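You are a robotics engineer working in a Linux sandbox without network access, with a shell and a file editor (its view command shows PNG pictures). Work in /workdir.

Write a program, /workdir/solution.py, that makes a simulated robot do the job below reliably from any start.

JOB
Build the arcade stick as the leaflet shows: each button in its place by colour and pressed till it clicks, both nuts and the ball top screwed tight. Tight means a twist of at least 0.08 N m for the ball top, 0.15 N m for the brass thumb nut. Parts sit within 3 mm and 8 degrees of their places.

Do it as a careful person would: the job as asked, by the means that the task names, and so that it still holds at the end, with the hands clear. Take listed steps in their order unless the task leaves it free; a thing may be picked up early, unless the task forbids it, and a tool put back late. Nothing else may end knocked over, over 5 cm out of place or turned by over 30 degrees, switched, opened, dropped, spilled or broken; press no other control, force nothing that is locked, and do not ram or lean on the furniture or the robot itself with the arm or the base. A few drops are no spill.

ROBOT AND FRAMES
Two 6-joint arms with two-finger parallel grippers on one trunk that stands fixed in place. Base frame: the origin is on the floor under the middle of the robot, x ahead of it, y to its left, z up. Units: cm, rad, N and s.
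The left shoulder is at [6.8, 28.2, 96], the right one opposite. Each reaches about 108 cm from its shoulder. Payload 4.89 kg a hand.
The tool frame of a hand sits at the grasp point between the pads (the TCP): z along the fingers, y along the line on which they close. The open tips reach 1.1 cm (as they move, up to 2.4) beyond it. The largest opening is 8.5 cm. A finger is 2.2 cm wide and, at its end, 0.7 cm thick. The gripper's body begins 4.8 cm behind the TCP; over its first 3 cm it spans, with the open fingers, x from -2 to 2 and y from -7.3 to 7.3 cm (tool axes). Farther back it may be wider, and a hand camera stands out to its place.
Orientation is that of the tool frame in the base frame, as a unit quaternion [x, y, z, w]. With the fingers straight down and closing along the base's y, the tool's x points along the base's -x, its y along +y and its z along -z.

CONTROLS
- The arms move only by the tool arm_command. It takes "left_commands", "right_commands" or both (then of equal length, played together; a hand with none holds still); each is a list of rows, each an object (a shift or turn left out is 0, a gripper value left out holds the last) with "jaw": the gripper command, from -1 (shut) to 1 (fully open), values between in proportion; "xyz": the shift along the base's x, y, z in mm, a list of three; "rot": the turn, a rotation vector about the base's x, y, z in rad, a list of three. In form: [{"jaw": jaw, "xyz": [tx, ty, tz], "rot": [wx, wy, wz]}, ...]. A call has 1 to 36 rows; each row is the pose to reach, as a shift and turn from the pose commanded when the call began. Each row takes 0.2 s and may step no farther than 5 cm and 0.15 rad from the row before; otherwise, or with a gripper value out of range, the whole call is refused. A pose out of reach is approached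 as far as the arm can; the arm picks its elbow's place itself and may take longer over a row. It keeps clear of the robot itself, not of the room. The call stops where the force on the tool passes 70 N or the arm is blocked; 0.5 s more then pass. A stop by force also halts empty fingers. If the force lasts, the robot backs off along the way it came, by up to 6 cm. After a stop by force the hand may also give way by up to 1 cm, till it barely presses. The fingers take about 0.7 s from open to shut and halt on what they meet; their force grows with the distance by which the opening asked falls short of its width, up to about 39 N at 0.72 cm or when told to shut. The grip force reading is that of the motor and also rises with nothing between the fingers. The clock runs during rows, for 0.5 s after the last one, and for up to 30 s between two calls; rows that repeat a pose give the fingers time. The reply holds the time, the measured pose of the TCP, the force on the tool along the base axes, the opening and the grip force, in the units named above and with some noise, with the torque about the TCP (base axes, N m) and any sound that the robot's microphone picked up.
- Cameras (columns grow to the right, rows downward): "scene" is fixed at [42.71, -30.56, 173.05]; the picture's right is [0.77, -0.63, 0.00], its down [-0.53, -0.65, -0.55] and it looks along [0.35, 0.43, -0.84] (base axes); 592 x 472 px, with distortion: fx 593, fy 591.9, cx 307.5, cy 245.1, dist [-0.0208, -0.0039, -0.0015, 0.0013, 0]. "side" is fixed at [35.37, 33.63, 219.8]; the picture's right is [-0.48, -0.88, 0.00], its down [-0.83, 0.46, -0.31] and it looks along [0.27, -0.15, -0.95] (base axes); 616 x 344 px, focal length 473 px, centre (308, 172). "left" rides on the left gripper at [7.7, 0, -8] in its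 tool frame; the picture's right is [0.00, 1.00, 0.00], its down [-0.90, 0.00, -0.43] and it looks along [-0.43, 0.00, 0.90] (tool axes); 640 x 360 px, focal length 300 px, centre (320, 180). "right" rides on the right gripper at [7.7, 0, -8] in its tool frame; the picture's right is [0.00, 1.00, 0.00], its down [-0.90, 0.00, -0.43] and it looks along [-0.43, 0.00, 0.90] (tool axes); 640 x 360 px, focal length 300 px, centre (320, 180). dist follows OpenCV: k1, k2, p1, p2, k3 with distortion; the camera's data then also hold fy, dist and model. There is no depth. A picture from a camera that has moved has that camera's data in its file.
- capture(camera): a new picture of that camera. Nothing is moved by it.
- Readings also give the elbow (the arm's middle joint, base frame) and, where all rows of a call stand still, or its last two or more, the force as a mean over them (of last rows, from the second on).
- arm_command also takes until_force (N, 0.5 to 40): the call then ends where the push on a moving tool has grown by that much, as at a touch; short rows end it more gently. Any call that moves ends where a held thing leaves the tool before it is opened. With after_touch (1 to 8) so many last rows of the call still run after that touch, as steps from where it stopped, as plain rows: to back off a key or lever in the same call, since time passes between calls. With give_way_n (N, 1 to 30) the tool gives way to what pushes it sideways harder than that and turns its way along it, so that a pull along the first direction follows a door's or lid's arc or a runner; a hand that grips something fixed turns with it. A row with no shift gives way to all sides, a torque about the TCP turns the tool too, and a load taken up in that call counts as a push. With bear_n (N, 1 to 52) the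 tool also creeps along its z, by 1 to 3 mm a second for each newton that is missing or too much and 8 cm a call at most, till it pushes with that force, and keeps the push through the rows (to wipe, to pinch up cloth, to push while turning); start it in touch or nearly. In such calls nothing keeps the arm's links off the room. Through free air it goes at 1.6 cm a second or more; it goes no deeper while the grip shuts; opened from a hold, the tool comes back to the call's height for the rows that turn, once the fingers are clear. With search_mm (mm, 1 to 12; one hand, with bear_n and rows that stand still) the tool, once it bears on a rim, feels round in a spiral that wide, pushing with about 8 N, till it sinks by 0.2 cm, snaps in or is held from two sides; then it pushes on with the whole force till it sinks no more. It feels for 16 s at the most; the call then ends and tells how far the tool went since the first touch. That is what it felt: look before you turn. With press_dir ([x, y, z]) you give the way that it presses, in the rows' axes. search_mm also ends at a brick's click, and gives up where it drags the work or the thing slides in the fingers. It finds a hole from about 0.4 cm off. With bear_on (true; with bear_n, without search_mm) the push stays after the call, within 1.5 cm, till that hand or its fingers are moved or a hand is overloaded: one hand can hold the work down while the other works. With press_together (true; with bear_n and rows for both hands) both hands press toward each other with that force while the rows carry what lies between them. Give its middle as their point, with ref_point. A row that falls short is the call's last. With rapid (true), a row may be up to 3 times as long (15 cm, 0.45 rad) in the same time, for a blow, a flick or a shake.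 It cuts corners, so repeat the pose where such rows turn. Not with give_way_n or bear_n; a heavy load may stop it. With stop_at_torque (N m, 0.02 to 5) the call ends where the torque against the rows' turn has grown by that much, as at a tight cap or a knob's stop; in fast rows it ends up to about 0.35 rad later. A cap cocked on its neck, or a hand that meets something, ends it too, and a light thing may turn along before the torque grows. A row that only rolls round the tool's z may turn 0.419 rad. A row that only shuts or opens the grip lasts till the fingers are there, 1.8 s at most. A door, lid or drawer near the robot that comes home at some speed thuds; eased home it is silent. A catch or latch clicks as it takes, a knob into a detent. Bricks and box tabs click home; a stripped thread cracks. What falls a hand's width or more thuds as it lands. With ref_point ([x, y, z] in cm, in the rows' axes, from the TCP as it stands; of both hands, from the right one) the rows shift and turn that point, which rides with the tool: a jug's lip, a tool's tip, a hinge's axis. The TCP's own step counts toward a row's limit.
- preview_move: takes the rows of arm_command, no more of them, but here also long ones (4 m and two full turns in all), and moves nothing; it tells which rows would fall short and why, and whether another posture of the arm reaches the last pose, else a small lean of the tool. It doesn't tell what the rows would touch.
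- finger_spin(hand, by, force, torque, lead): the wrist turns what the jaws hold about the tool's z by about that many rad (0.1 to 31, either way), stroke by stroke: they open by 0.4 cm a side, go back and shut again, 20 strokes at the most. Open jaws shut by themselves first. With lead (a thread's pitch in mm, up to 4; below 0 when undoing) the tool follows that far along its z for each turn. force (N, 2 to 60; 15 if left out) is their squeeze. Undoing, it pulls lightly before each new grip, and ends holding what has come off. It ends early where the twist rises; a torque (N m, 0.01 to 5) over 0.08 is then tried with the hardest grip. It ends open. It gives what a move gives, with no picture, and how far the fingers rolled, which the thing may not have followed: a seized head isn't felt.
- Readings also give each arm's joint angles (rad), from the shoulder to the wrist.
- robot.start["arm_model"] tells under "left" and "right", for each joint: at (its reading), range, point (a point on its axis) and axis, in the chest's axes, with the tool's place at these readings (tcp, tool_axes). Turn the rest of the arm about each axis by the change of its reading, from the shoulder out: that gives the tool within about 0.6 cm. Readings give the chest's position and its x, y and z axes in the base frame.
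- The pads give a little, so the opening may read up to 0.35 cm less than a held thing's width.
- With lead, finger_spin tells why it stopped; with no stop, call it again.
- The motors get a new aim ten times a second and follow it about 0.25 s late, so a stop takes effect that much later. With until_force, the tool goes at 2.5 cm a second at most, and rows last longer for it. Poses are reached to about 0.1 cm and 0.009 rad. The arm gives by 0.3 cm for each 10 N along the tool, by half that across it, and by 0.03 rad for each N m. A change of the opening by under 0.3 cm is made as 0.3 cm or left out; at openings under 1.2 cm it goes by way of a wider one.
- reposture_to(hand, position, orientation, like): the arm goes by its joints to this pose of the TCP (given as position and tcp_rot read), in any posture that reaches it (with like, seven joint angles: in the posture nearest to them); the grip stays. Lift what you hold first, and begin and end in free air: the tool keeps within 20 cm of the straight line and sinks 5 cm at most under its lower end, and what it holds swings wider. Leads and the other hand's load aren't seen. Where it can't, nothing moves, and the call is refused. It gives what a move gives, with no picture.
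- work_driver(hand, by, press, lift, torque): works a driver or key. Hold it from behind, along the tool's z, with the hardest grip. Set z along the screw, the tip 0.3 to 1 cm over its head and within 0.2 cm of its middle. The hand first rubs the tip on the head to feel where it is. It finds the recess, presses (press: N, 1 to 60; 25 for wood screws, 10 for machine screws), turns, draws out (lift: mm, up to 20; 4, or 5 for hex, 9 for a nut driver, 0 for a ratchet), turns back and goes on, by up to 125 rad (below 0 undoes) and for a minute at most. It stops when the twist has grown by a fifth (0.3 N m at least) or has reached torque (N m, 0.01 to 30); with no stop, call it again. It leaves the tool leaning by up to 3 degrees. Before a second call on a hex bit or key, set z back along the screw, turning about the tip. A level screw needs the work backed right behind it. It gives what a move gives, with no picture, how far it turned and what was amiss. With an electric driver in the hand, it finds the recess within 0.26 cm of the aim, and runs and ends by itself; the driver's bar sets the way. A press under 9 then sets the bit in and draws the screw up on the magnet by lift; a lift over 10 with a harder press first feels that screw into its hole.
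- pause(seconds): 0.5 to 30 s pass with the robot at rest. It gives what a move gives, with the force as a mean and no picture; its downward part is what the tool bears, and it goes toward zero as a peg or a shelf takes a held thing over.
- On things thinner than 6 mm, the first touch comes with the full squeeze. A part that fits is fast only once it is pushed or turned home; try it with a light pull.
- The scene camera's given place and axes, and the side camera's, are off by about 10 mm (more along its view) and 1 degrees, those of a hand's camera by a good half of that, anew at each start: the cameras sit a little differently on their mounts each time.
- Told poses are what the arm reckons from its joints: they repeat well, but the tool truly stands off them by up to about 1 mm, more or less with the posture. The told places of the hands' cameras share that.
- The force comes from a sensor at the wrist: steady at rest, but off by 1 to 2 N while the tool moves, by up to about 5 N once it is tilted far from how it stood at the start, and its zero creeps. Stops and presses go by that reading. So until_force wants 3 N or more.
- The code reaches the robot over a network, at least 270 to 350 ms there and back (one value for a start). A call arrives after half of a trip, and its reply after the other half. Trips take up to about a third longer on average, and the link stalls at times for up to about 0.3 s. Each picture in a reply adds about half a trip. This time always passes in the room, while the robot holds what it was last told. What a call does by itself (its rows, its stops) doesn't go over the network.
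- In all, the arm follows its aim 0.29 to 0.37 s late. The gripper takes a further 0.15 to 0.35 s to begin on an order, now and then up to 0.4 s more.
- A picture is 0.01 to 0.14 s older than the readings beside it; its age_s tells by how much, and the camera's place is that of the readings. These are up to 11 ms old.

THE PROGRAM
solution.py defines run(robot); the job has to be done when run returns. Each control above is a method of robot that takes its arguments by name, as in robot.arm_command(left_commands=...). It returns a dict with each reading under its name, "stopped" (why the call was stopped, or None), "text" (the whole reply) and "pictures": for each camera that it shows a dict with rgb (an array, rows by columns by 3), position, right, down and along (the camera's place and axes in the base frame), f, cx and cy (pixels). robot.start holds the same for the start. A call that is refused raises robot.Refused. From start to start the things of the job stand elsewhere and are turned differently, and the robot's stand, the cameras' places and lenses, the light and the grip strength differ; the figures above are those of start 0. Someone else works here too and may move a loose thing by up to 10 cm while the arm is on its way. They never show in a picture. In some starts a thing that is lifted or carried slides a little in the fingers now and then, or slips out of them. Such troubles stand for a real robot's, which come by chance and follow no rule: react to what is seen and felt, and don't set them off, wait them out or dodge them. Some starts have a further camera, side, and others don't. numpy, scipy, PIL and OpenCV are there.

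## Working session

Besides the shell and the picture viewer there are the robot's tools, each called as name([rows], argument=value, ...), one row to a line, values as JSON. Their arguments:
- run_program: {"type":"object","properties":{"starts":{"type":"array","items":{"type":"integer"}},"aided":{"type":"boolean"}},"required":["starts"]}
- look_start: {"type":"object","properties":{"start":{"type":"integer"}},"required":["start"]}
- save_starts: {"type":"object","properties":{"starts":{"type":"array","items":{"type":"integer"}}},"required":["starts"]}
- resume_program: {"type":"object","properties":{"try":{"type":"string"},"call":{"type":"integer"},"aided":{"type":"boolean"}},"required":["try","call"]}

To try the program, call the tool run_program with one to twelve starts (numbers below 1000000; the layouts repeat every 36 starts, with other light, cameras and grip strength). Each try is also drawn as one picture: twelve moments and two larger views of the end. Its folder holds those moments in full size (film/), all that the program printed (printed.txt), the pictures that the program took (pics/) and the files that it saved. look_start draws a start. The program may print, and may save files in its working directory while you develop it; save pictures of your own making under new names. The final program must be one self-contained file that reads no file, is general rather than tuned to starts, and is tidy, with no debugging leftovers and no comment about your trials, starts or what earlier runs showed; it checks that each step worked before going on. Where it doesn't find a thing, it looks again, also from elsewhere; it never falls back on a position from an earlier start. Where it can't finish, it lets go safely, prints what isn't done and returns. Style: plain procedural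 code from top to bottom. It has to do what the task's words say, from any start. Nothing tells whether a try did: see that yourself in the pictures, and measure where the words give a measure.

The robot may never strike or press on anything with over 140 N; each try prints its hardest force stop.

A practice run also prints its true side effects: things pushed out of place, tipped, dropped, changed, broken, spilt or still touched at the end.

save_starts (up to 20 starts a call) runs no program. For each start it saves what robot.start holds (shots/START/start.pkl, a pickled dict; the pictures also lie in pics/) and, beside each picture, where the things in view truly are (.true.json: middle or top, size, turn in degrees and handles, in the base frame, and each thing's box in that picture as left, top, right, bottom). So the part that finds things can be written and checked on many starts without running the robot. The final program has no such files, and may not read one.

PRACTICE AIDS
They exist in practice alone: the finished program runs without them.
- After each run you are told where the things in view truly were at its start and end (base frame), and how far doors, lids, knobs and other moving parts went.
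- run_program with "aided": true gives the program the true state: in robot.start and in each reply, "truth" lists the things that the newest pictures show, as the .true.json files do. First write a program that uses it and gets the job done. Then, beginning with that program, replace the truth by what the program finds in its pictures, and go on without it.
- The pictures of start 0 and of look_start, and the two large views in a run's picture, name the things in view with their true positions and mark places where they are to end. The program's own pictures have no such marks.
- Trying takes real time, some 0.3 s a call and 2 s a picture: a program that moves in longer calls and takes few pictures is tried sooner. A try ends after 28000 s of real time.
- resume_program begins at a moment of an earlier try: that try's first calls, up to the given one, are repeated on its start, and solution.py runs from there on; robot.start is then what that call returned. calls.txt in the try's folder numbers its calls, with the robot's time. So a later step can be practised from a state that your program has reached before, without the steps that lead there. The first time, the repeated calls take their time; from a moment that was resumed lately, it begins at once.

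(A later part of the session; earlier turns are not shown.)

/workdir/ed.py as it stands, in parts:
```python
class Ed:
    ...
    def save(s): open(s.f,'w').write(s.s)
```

View /workdir/v/end_hand.png

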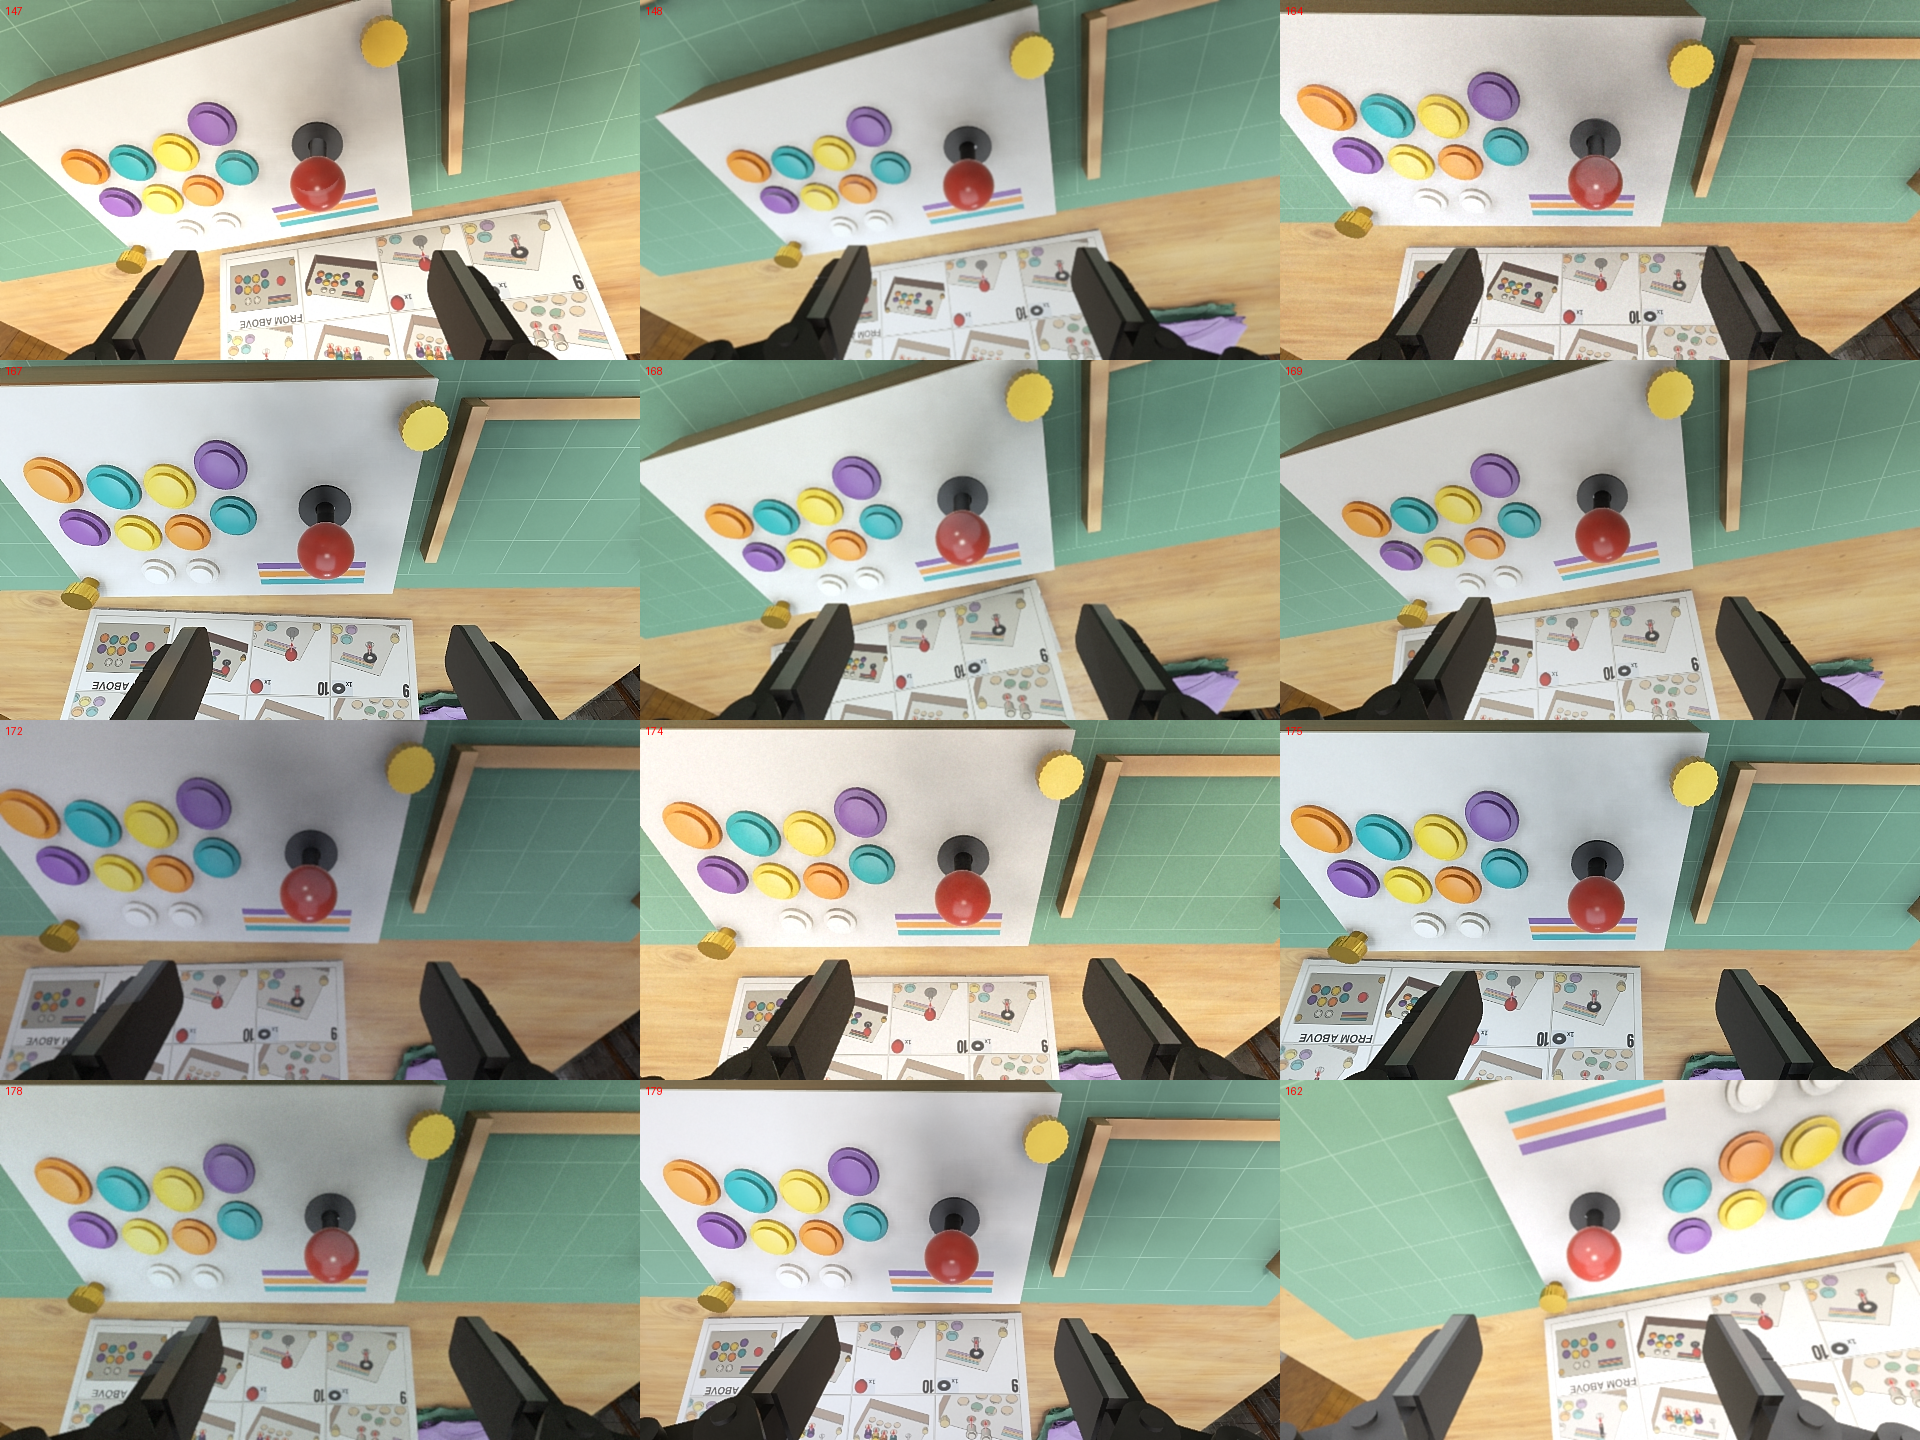

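```bash
cd /workdir && python3 - <<'E'
from PIL import Image, ImageDraw
import glob
f=sorted(glob.glob('runs/028_start162/film/11_*.png'))[-1]
a=Image.open(f).convert('RGB').crop((160,80,480,280)).resize((960,600),Image.LANCZOS)
b=Image.open('runs/028_start162/pics/675_left.png').convert('RGB').resize((960,540))
W=Image.new('RGB',(1920,600)); W.paste(a,(0,0)); W.paste(b,(960,0)); W.save('v/end162.png')
E
awk '$2+0>140 && $2+0<300' runs/028_start147/calls.txt | head -80 | awk '{printf "%s:%s:%s ", $1,$2,$4}'; echo; ls runs/028_start147/pics/*.png | xargs -n1 basename | sed -n 15,50p | tr '\n' ' '; grep -n "^UPPER_ROW\|^LOWER_ROW\|^SMALL_HOLES\|^SHAFT\|^STUDS" solution.py
```

```text
58:140.3:capture 59:145.2:arm_command 60:145.5:capture 61:148.5:arm_command 62:150.2:arm_command 63:151.8:arm_command 64:156.4:arm_command 65:156.9:capture 66:159.3:arm_command 67:164.6:arm_command 68:166.1:arm_command 69:167.7:arm_command 70:170.7:arm_command 71:171.1:capture 72:176.4:arm_command 73:176.8:capture 74:178.2:arm_command 75:179.8:arm_command 76:181.2:arm_command 77:181.5:capture 78:186.9:arm_command 79:187.3:capture 80:189.8:arm_command 81:190.1:capture 82:195.9:arm_command 83:196.3:capture 84:200.9:arm_command 85:201.3:capture 86:213.6:arm_command 87:214.0:capture 88:219.3:arm_command 89:219.7:capture 90:223.9:arm_command 91:224.3:capture 92:227.6:arm_command 93:229.4:arm_command 94:231.0:arm_command 95:232.4:arm_command 96:232.8:capture 97:235.1:arm_command 98:240.2:arm_command 99:242.0:arm_command 100:243.6:arm_command 101:246.6:arm_command 102:247.0:capture 103:252.5:arm_command 104:252.8:capture 105:257.4:arm_command 106:262.0:arm_command 107:262.4:capture 108:268.3:arm_command 109:268.7:capture 110:274.7:arm_command 111:277.5:arm_command 112:277.9:capture 113:283.5:arm_command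 114:283.9:capture 115:286.0:arm_command 116:286.4:capture 117:290.7:arm_command 118:291.1:capture 119:295.9:arm_command 120:296.3:capture 
030_left.png 033_left.png 035_left.png 038_left.png 040_left.png 043_left.png 046_left.png 048_left.png 055_left.png 062_left.png 065_left.png 067_left.png 070_left.png 072_left.png 075_left.png 077_left.png 084_left.png 091_left.png 094_left.png 098_left.png 101_left.png 103_left.png 105_left.png 108_left.png 111_left.png 113_left.png 115_left.png 121_left.png 128_left.png 130_left.png 134_right.png 136_right.png 140_right.png 142_right.png 144_right.png 147_right.png 117:STUDS = [(-13.1, -7.0), (13.1, 7.0)]
118:SHAFT = (-7.8, -0.6)
119:SMALL_HOLES = [(2.7, 5.5), (6.5, 5.5)]
120:UPPER_ROW = [(-1.1, -0.2), (2.7, 1.3), (6.5, 1.3), (10.3, 0.7)]
121:LOWER_ROW = [(-1.1, -4.2), (2.7, -2.7), (6.5, -2.7), (10.3, -3.3)]
```

View /workdir/v/end162.png

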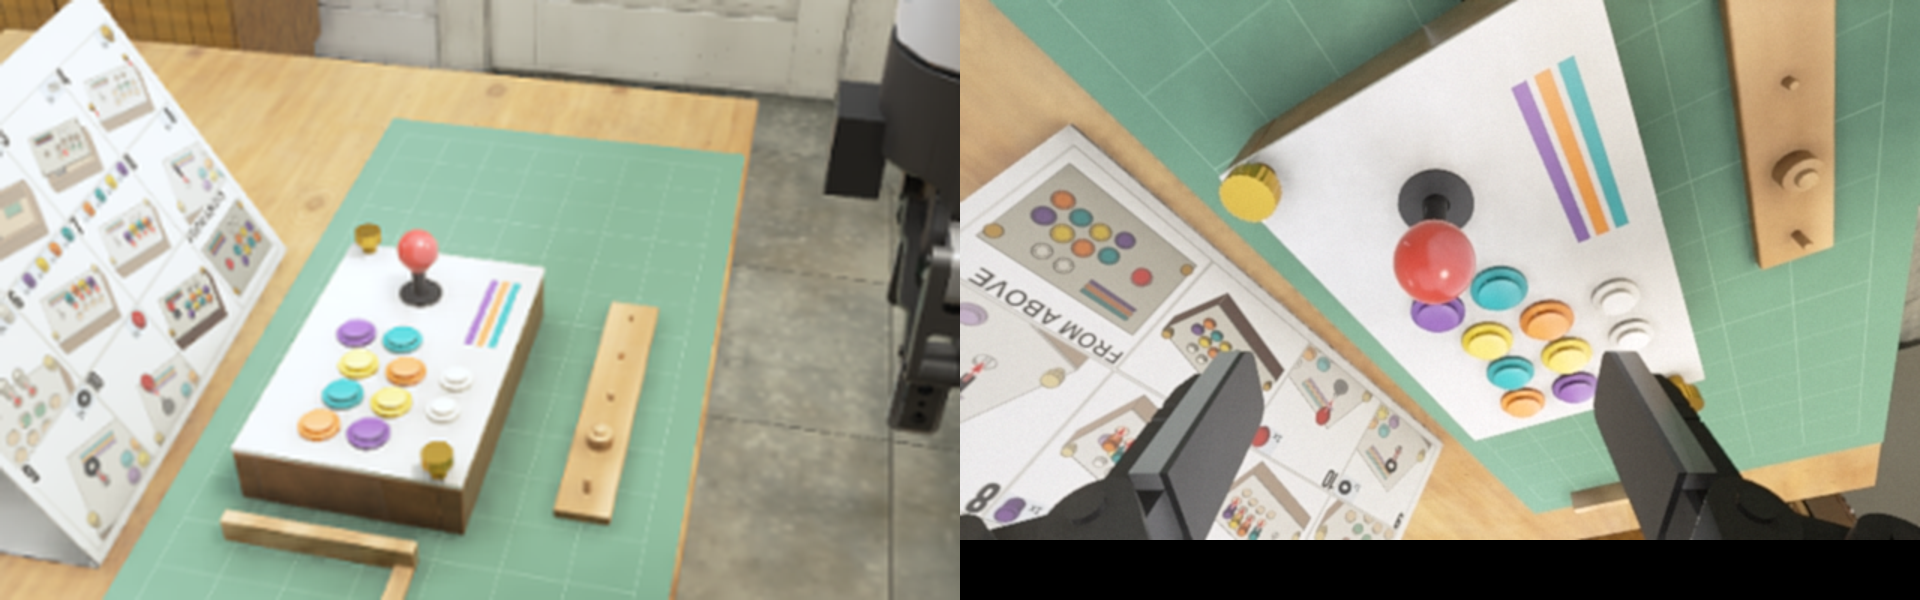

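```bash
cd /workdir && python3 - <<'E'
import numpy as np
# true end positions of run 028: case(x,y,turn), panel(x,y,turn), lever, sleeve, washer, ball, ten buttons
D={
147:((86.6,4.8,-90),(86.7,4.7,-90),[(86.0,12.6),(86.0,12.5),(86.1,12.5),(86.0,12.6)],[(84.0,-1.8),(88.0,2.0),(84.0,2.0),(87.4,-5.6),(82.5,5.8),(88.0,-1.8),(86.5,5.8),(83.4,-5.6),(92.2,-1.8),(92.2,2.0)]),
148:((71.4,9.9,-90),(71.4,9.9,-90),[(70.8,17.7),(70.9,17.7),(70.8,17.7),(70.8,17.7)],[(68.7,3.4),(72.7,7.3),(68.7,7.2),(67.2,11.0),(72.2,-0.3),(72.7,3.5),(71.2,11.0),(68.2,-0.4),(76.9,3.5),(76.9,7.3)]),
164:((86.4,20.0,-90),(86.4,20.0,-90),[(85.8,27.8),(85.8,27.8),(85.7,27.7),(85.8,27.8)],[(86.2,21.1),(87.7,17.3),(83.7,17.3),(87.0,9.7),(82.2,21.1),(87.7,13.5),(83.7,13.5),(83.0,9.7),(91.9,13.4),(91.9,17.2)]),
167:((71.6,20.0,-89),(71.7,20.1,-89),[(70.9,27.8),(70.9,27.9),(70.9,27.8),(70.9,27.8)],[(71.5,21.1),(73.0,17.4),(73.0,13.6),(72.5,9.8),(67.5,21.1),(69.0,17.3),(69.0,13.5),(68.5,9.7),(77.2,17.4),(77.2,13.6)]),
168:((76.7,11.1,-90),(76.7,11.1,-90),[(76.0,18.9),(76.0,18.9),(76.1,19.0),(76.0,18.9)],[(74.0,4.6),(73.4,0.8),(74.0,8.4),(72.5,12.2),(77.4,0.8),(78.0,4.6),(76.5,12.2),(78.0,8.4),(82.2,4.6),(82.2,8.4)]),
169:((81.5,5.0,-90),(81.5,4.9,-90),[(80.9,12.8),(80.9,12.7),(80.9,12.8),(80.9,12.8)],[(81.3,6.0),(78.2,-5.4),(82.8,-1.6),(77.3,6.0),(82.2,-5.4),(78.8,2.2),(78.8,-1.6),(82.8,2.2),(87.0,2.2),(87.0,-1.6)]),
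172:((71.5,20.0,-90),(71.5,20.0,-90),[(70.9,27.8),(70.9,27.8),(70.9,27.9),(70.9,27.8)],[(71.3,21.1),(72.8,17.3),(68.8,17.3),(67.3,21.2),(72.2,9.7),(72.8,13.5),(68.8,13.5),(68.2,9.7),(77.0,17.3),(77.0,13.5)]),
174:((81.3,20.0,-90),(81.4,20.1,-90),[(80.7,27.8),(80.7,27.8),(80.7,27.9),(80.7,27.8)],[(81.2,21.2),(82.7,17.4),(82.7,13.6),(82.1,9.8),(77.2,21.1),(78.7,17.4),(78.7,13.6),(78.1,9.8),(86.9,17.4),(86.9,13.6)]),
175:((81.2,20.2,-90),(81.2,20.2,-89),[(80.6,28.0),(80.6,27.9),(80.6,28.0),(80.6,28.0)],[(81.0,21.3),(78.0,9.9),(78.6,17.5),(82.0,9.9),(77.0,21.3),(82.6,13.7),(78.6,13.7),(82.6,17.5),(86.8,17.5),(86.8,13.7)]),
178:((81.5,24.9,-90),(81.5,24.9,-90),[(80.9,32.7),(80.9,32.7),(80.8,32.7),(80.9,32.7)],[(78.8,18.4),(82.8,22.2),(82.8,18.4),(82.2,14.6),(77.3,26.0),(78.8,22.2),(81.3,26.0),(78.2,14.6),(87.0,22.3),(87.0,18.5)]),
179:((71.4,15.0,-90),(71.3,15.1,-90),[(70.7,22.8),(70.8,22.8),(70.8,22.9),(70.7,22.8)],[(68.7,8.5),(68.1,4.7),(68.7,12.3),(67.1,16.1),(72.1,4.8),(72.7,8.6),(71.1,16.2),(72.7,12.4),(76.9,12.4),(76.9,8.6)]),
162:((81.1,25.9,89),(81.0,25.9,89),[(81.6,18.1),(81.6,18.0),(81.6,18.1),(81.6,18.1)],[(83.8,32.3),(84.5,36.1),(79.8,32.4),(80.5,36.2),(85.2,24.7),(83.8,28.5),(81.2,24.8),(79.8,28.6),(75.6,32.4),(75.6,28.6)]),
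}
H=np.array([(2.7,5.5),(6.5,5.5),(-1.1,-0.2),(2.7,1.3),(6.5,1.3),(10.3,0.7),(-1.1,-4.2),(2.7,-2.7),(6.5,-2.7),(10.3,-3.3)])
for s,(c,p,sh,b) in D.items():
    a=np.radians(c[2]); R=np.array([[np.cos(a),-np.sin(a)],[np.sin(a),np.cos(a)]])
    loc=lambda q:(np.array(q)-c[:2])@R
    d=np.linalg.norm(loc(b)[:,None]-H[None],axis=2)
    print(s,'panel %.1f'%(10*np.linalg.norm(loc(p[:2]))),'shaft parts %.1f'%(10*np.linalg.norm(loc(sh)-(-7.8,-0.6),axis=1).max()),'buttons %.1f mm'%(10*d.min(1).max()),'holes filled',len(set(d.argmin(1))))
from PIL import Image, ImageDraw
W=Image.new('RGB',(1920,720))
for i,n in enumerate(['084','091','094','098','121','128']):
    im=Image.open(f'runs/028_start147/pics/{n}_left.png').convert('RGB'); ImageDraw.Draw(im).text((5,5),n,fill=(255,0,0)); W.paste(im,(640*(i%3),360*(i//3)))
W.save('v/panel147.png')
E
```

```text
147 panel 1.4 shaft parts 1.4 buttons 1.4 mm holes filled 10
148 panel 0.0 shaft parts 1.0 buttons 1.4 mm holes filled 10
164 panel 0.0 shaft parts 1.4 buttons 1.0 mm holes filled 10
167 panel 1.4 shaft parts 1.2 buttons 1.4 mm holes filled 10
168 panel 0.0 shaft parts 1.0 buttons 0.0 mm holes filled 10
169 panel 1.0 shaft parts 1.0 buttons 1.0 mm holes filled 10
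172 panel 0.0 shaft parts 1.0 buttons 1.0 mm holes filled 10
174 panel 1.4 shaft parts 1.0 buttons 1.4 mm holes filled 10
175 panel 0.0 shaft parts 1.0 buttons 1.0 mm holes filled 10
178 panel 0.0 shaft parts 1.0 buttons 1.0 mm holes filled 10
179 panel 1.4 shaft parts 1.0 buttons 1.4 mm holes filled 10
162 panel 1.0 shaft parts 1.0 buttons 1.5 mm holes filled 10
```

View /workdir/v/panel147.png

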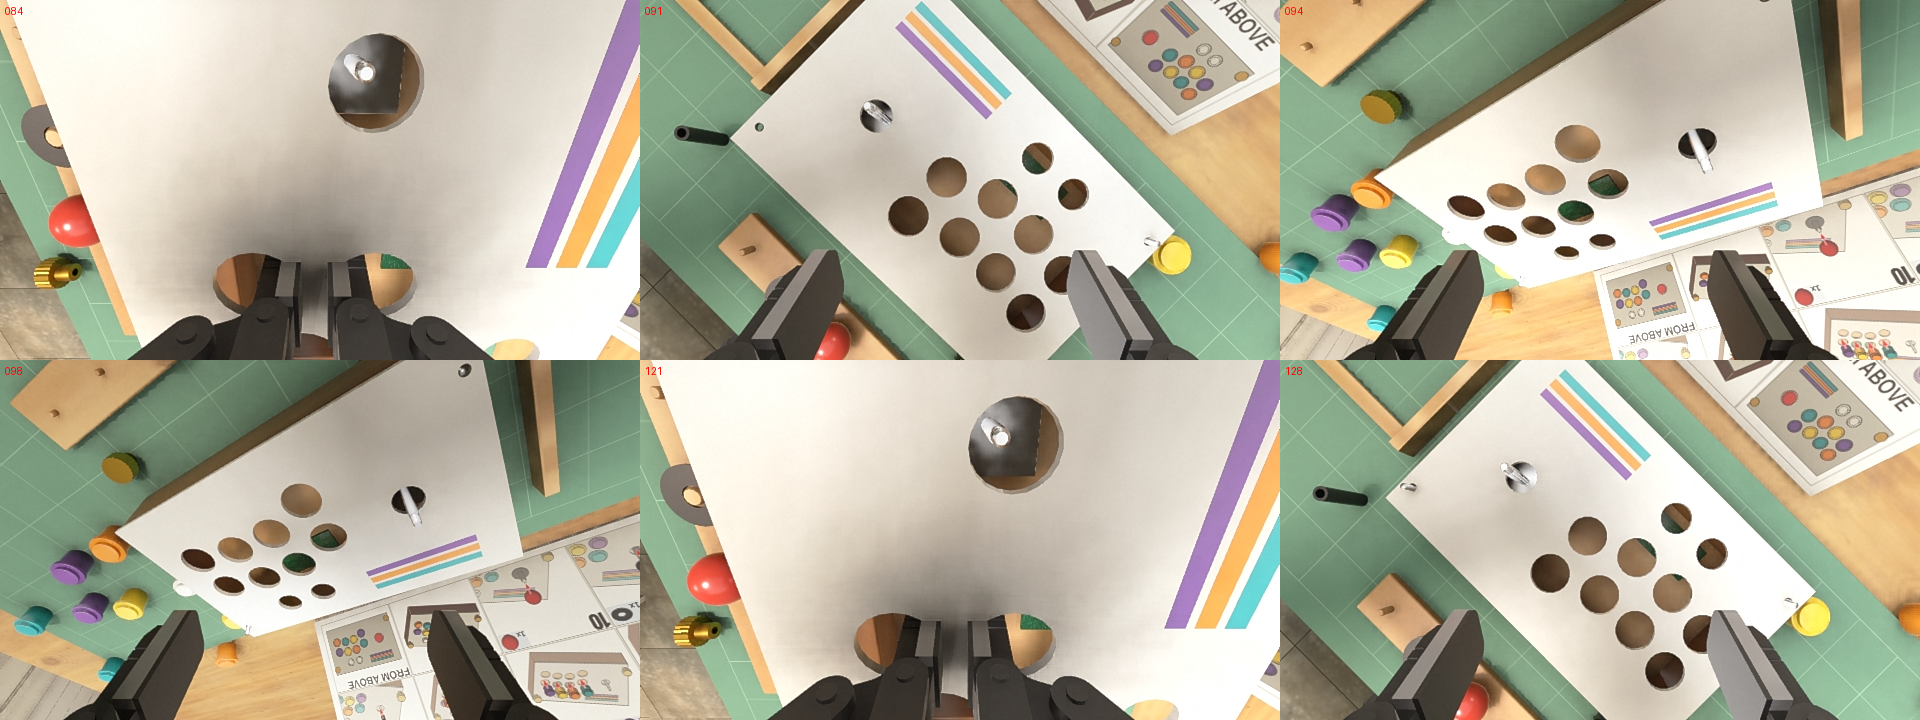

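```bash
cd /workdir && for s in 147 148 164 167 168 169 172 174 175 178 179 162; do cmp -s solution.py runs/028_start$s/solution.py || echo differs $s; done; python3 -m py_compile solution.py && echo compiles; grep -n "^import\|^from" solution.py; grep -n -i "truth\|open(\|imwrite\|\.save\|np\.load\|debug\|start [0-9]\|trial\|earlier run" solution.py; cat runs/028_start*/printed.txt | sed 's/.*: //' | sort | uniq -c
```

```text
compiles
4:from close by, stood upright if need be, set in its place and checked. Lengths are in cm, in the robot's base frame.
6:from functools import partial
8:import cv2
9:import numpy as np
10:from scipy.ndimage import map_coordinates
11:from scipy.spatial.transform import Rotation
     12 The arcade stick is built.
      1 the button has left the hand.
      3 the lever has left the hand.
      1 the nut has left the hand.
      1 the nut is not where it was.
      1 the panel does not sit in its place.
      1 the sleeve has left the hand.
      2 the small button has left the hand.
```

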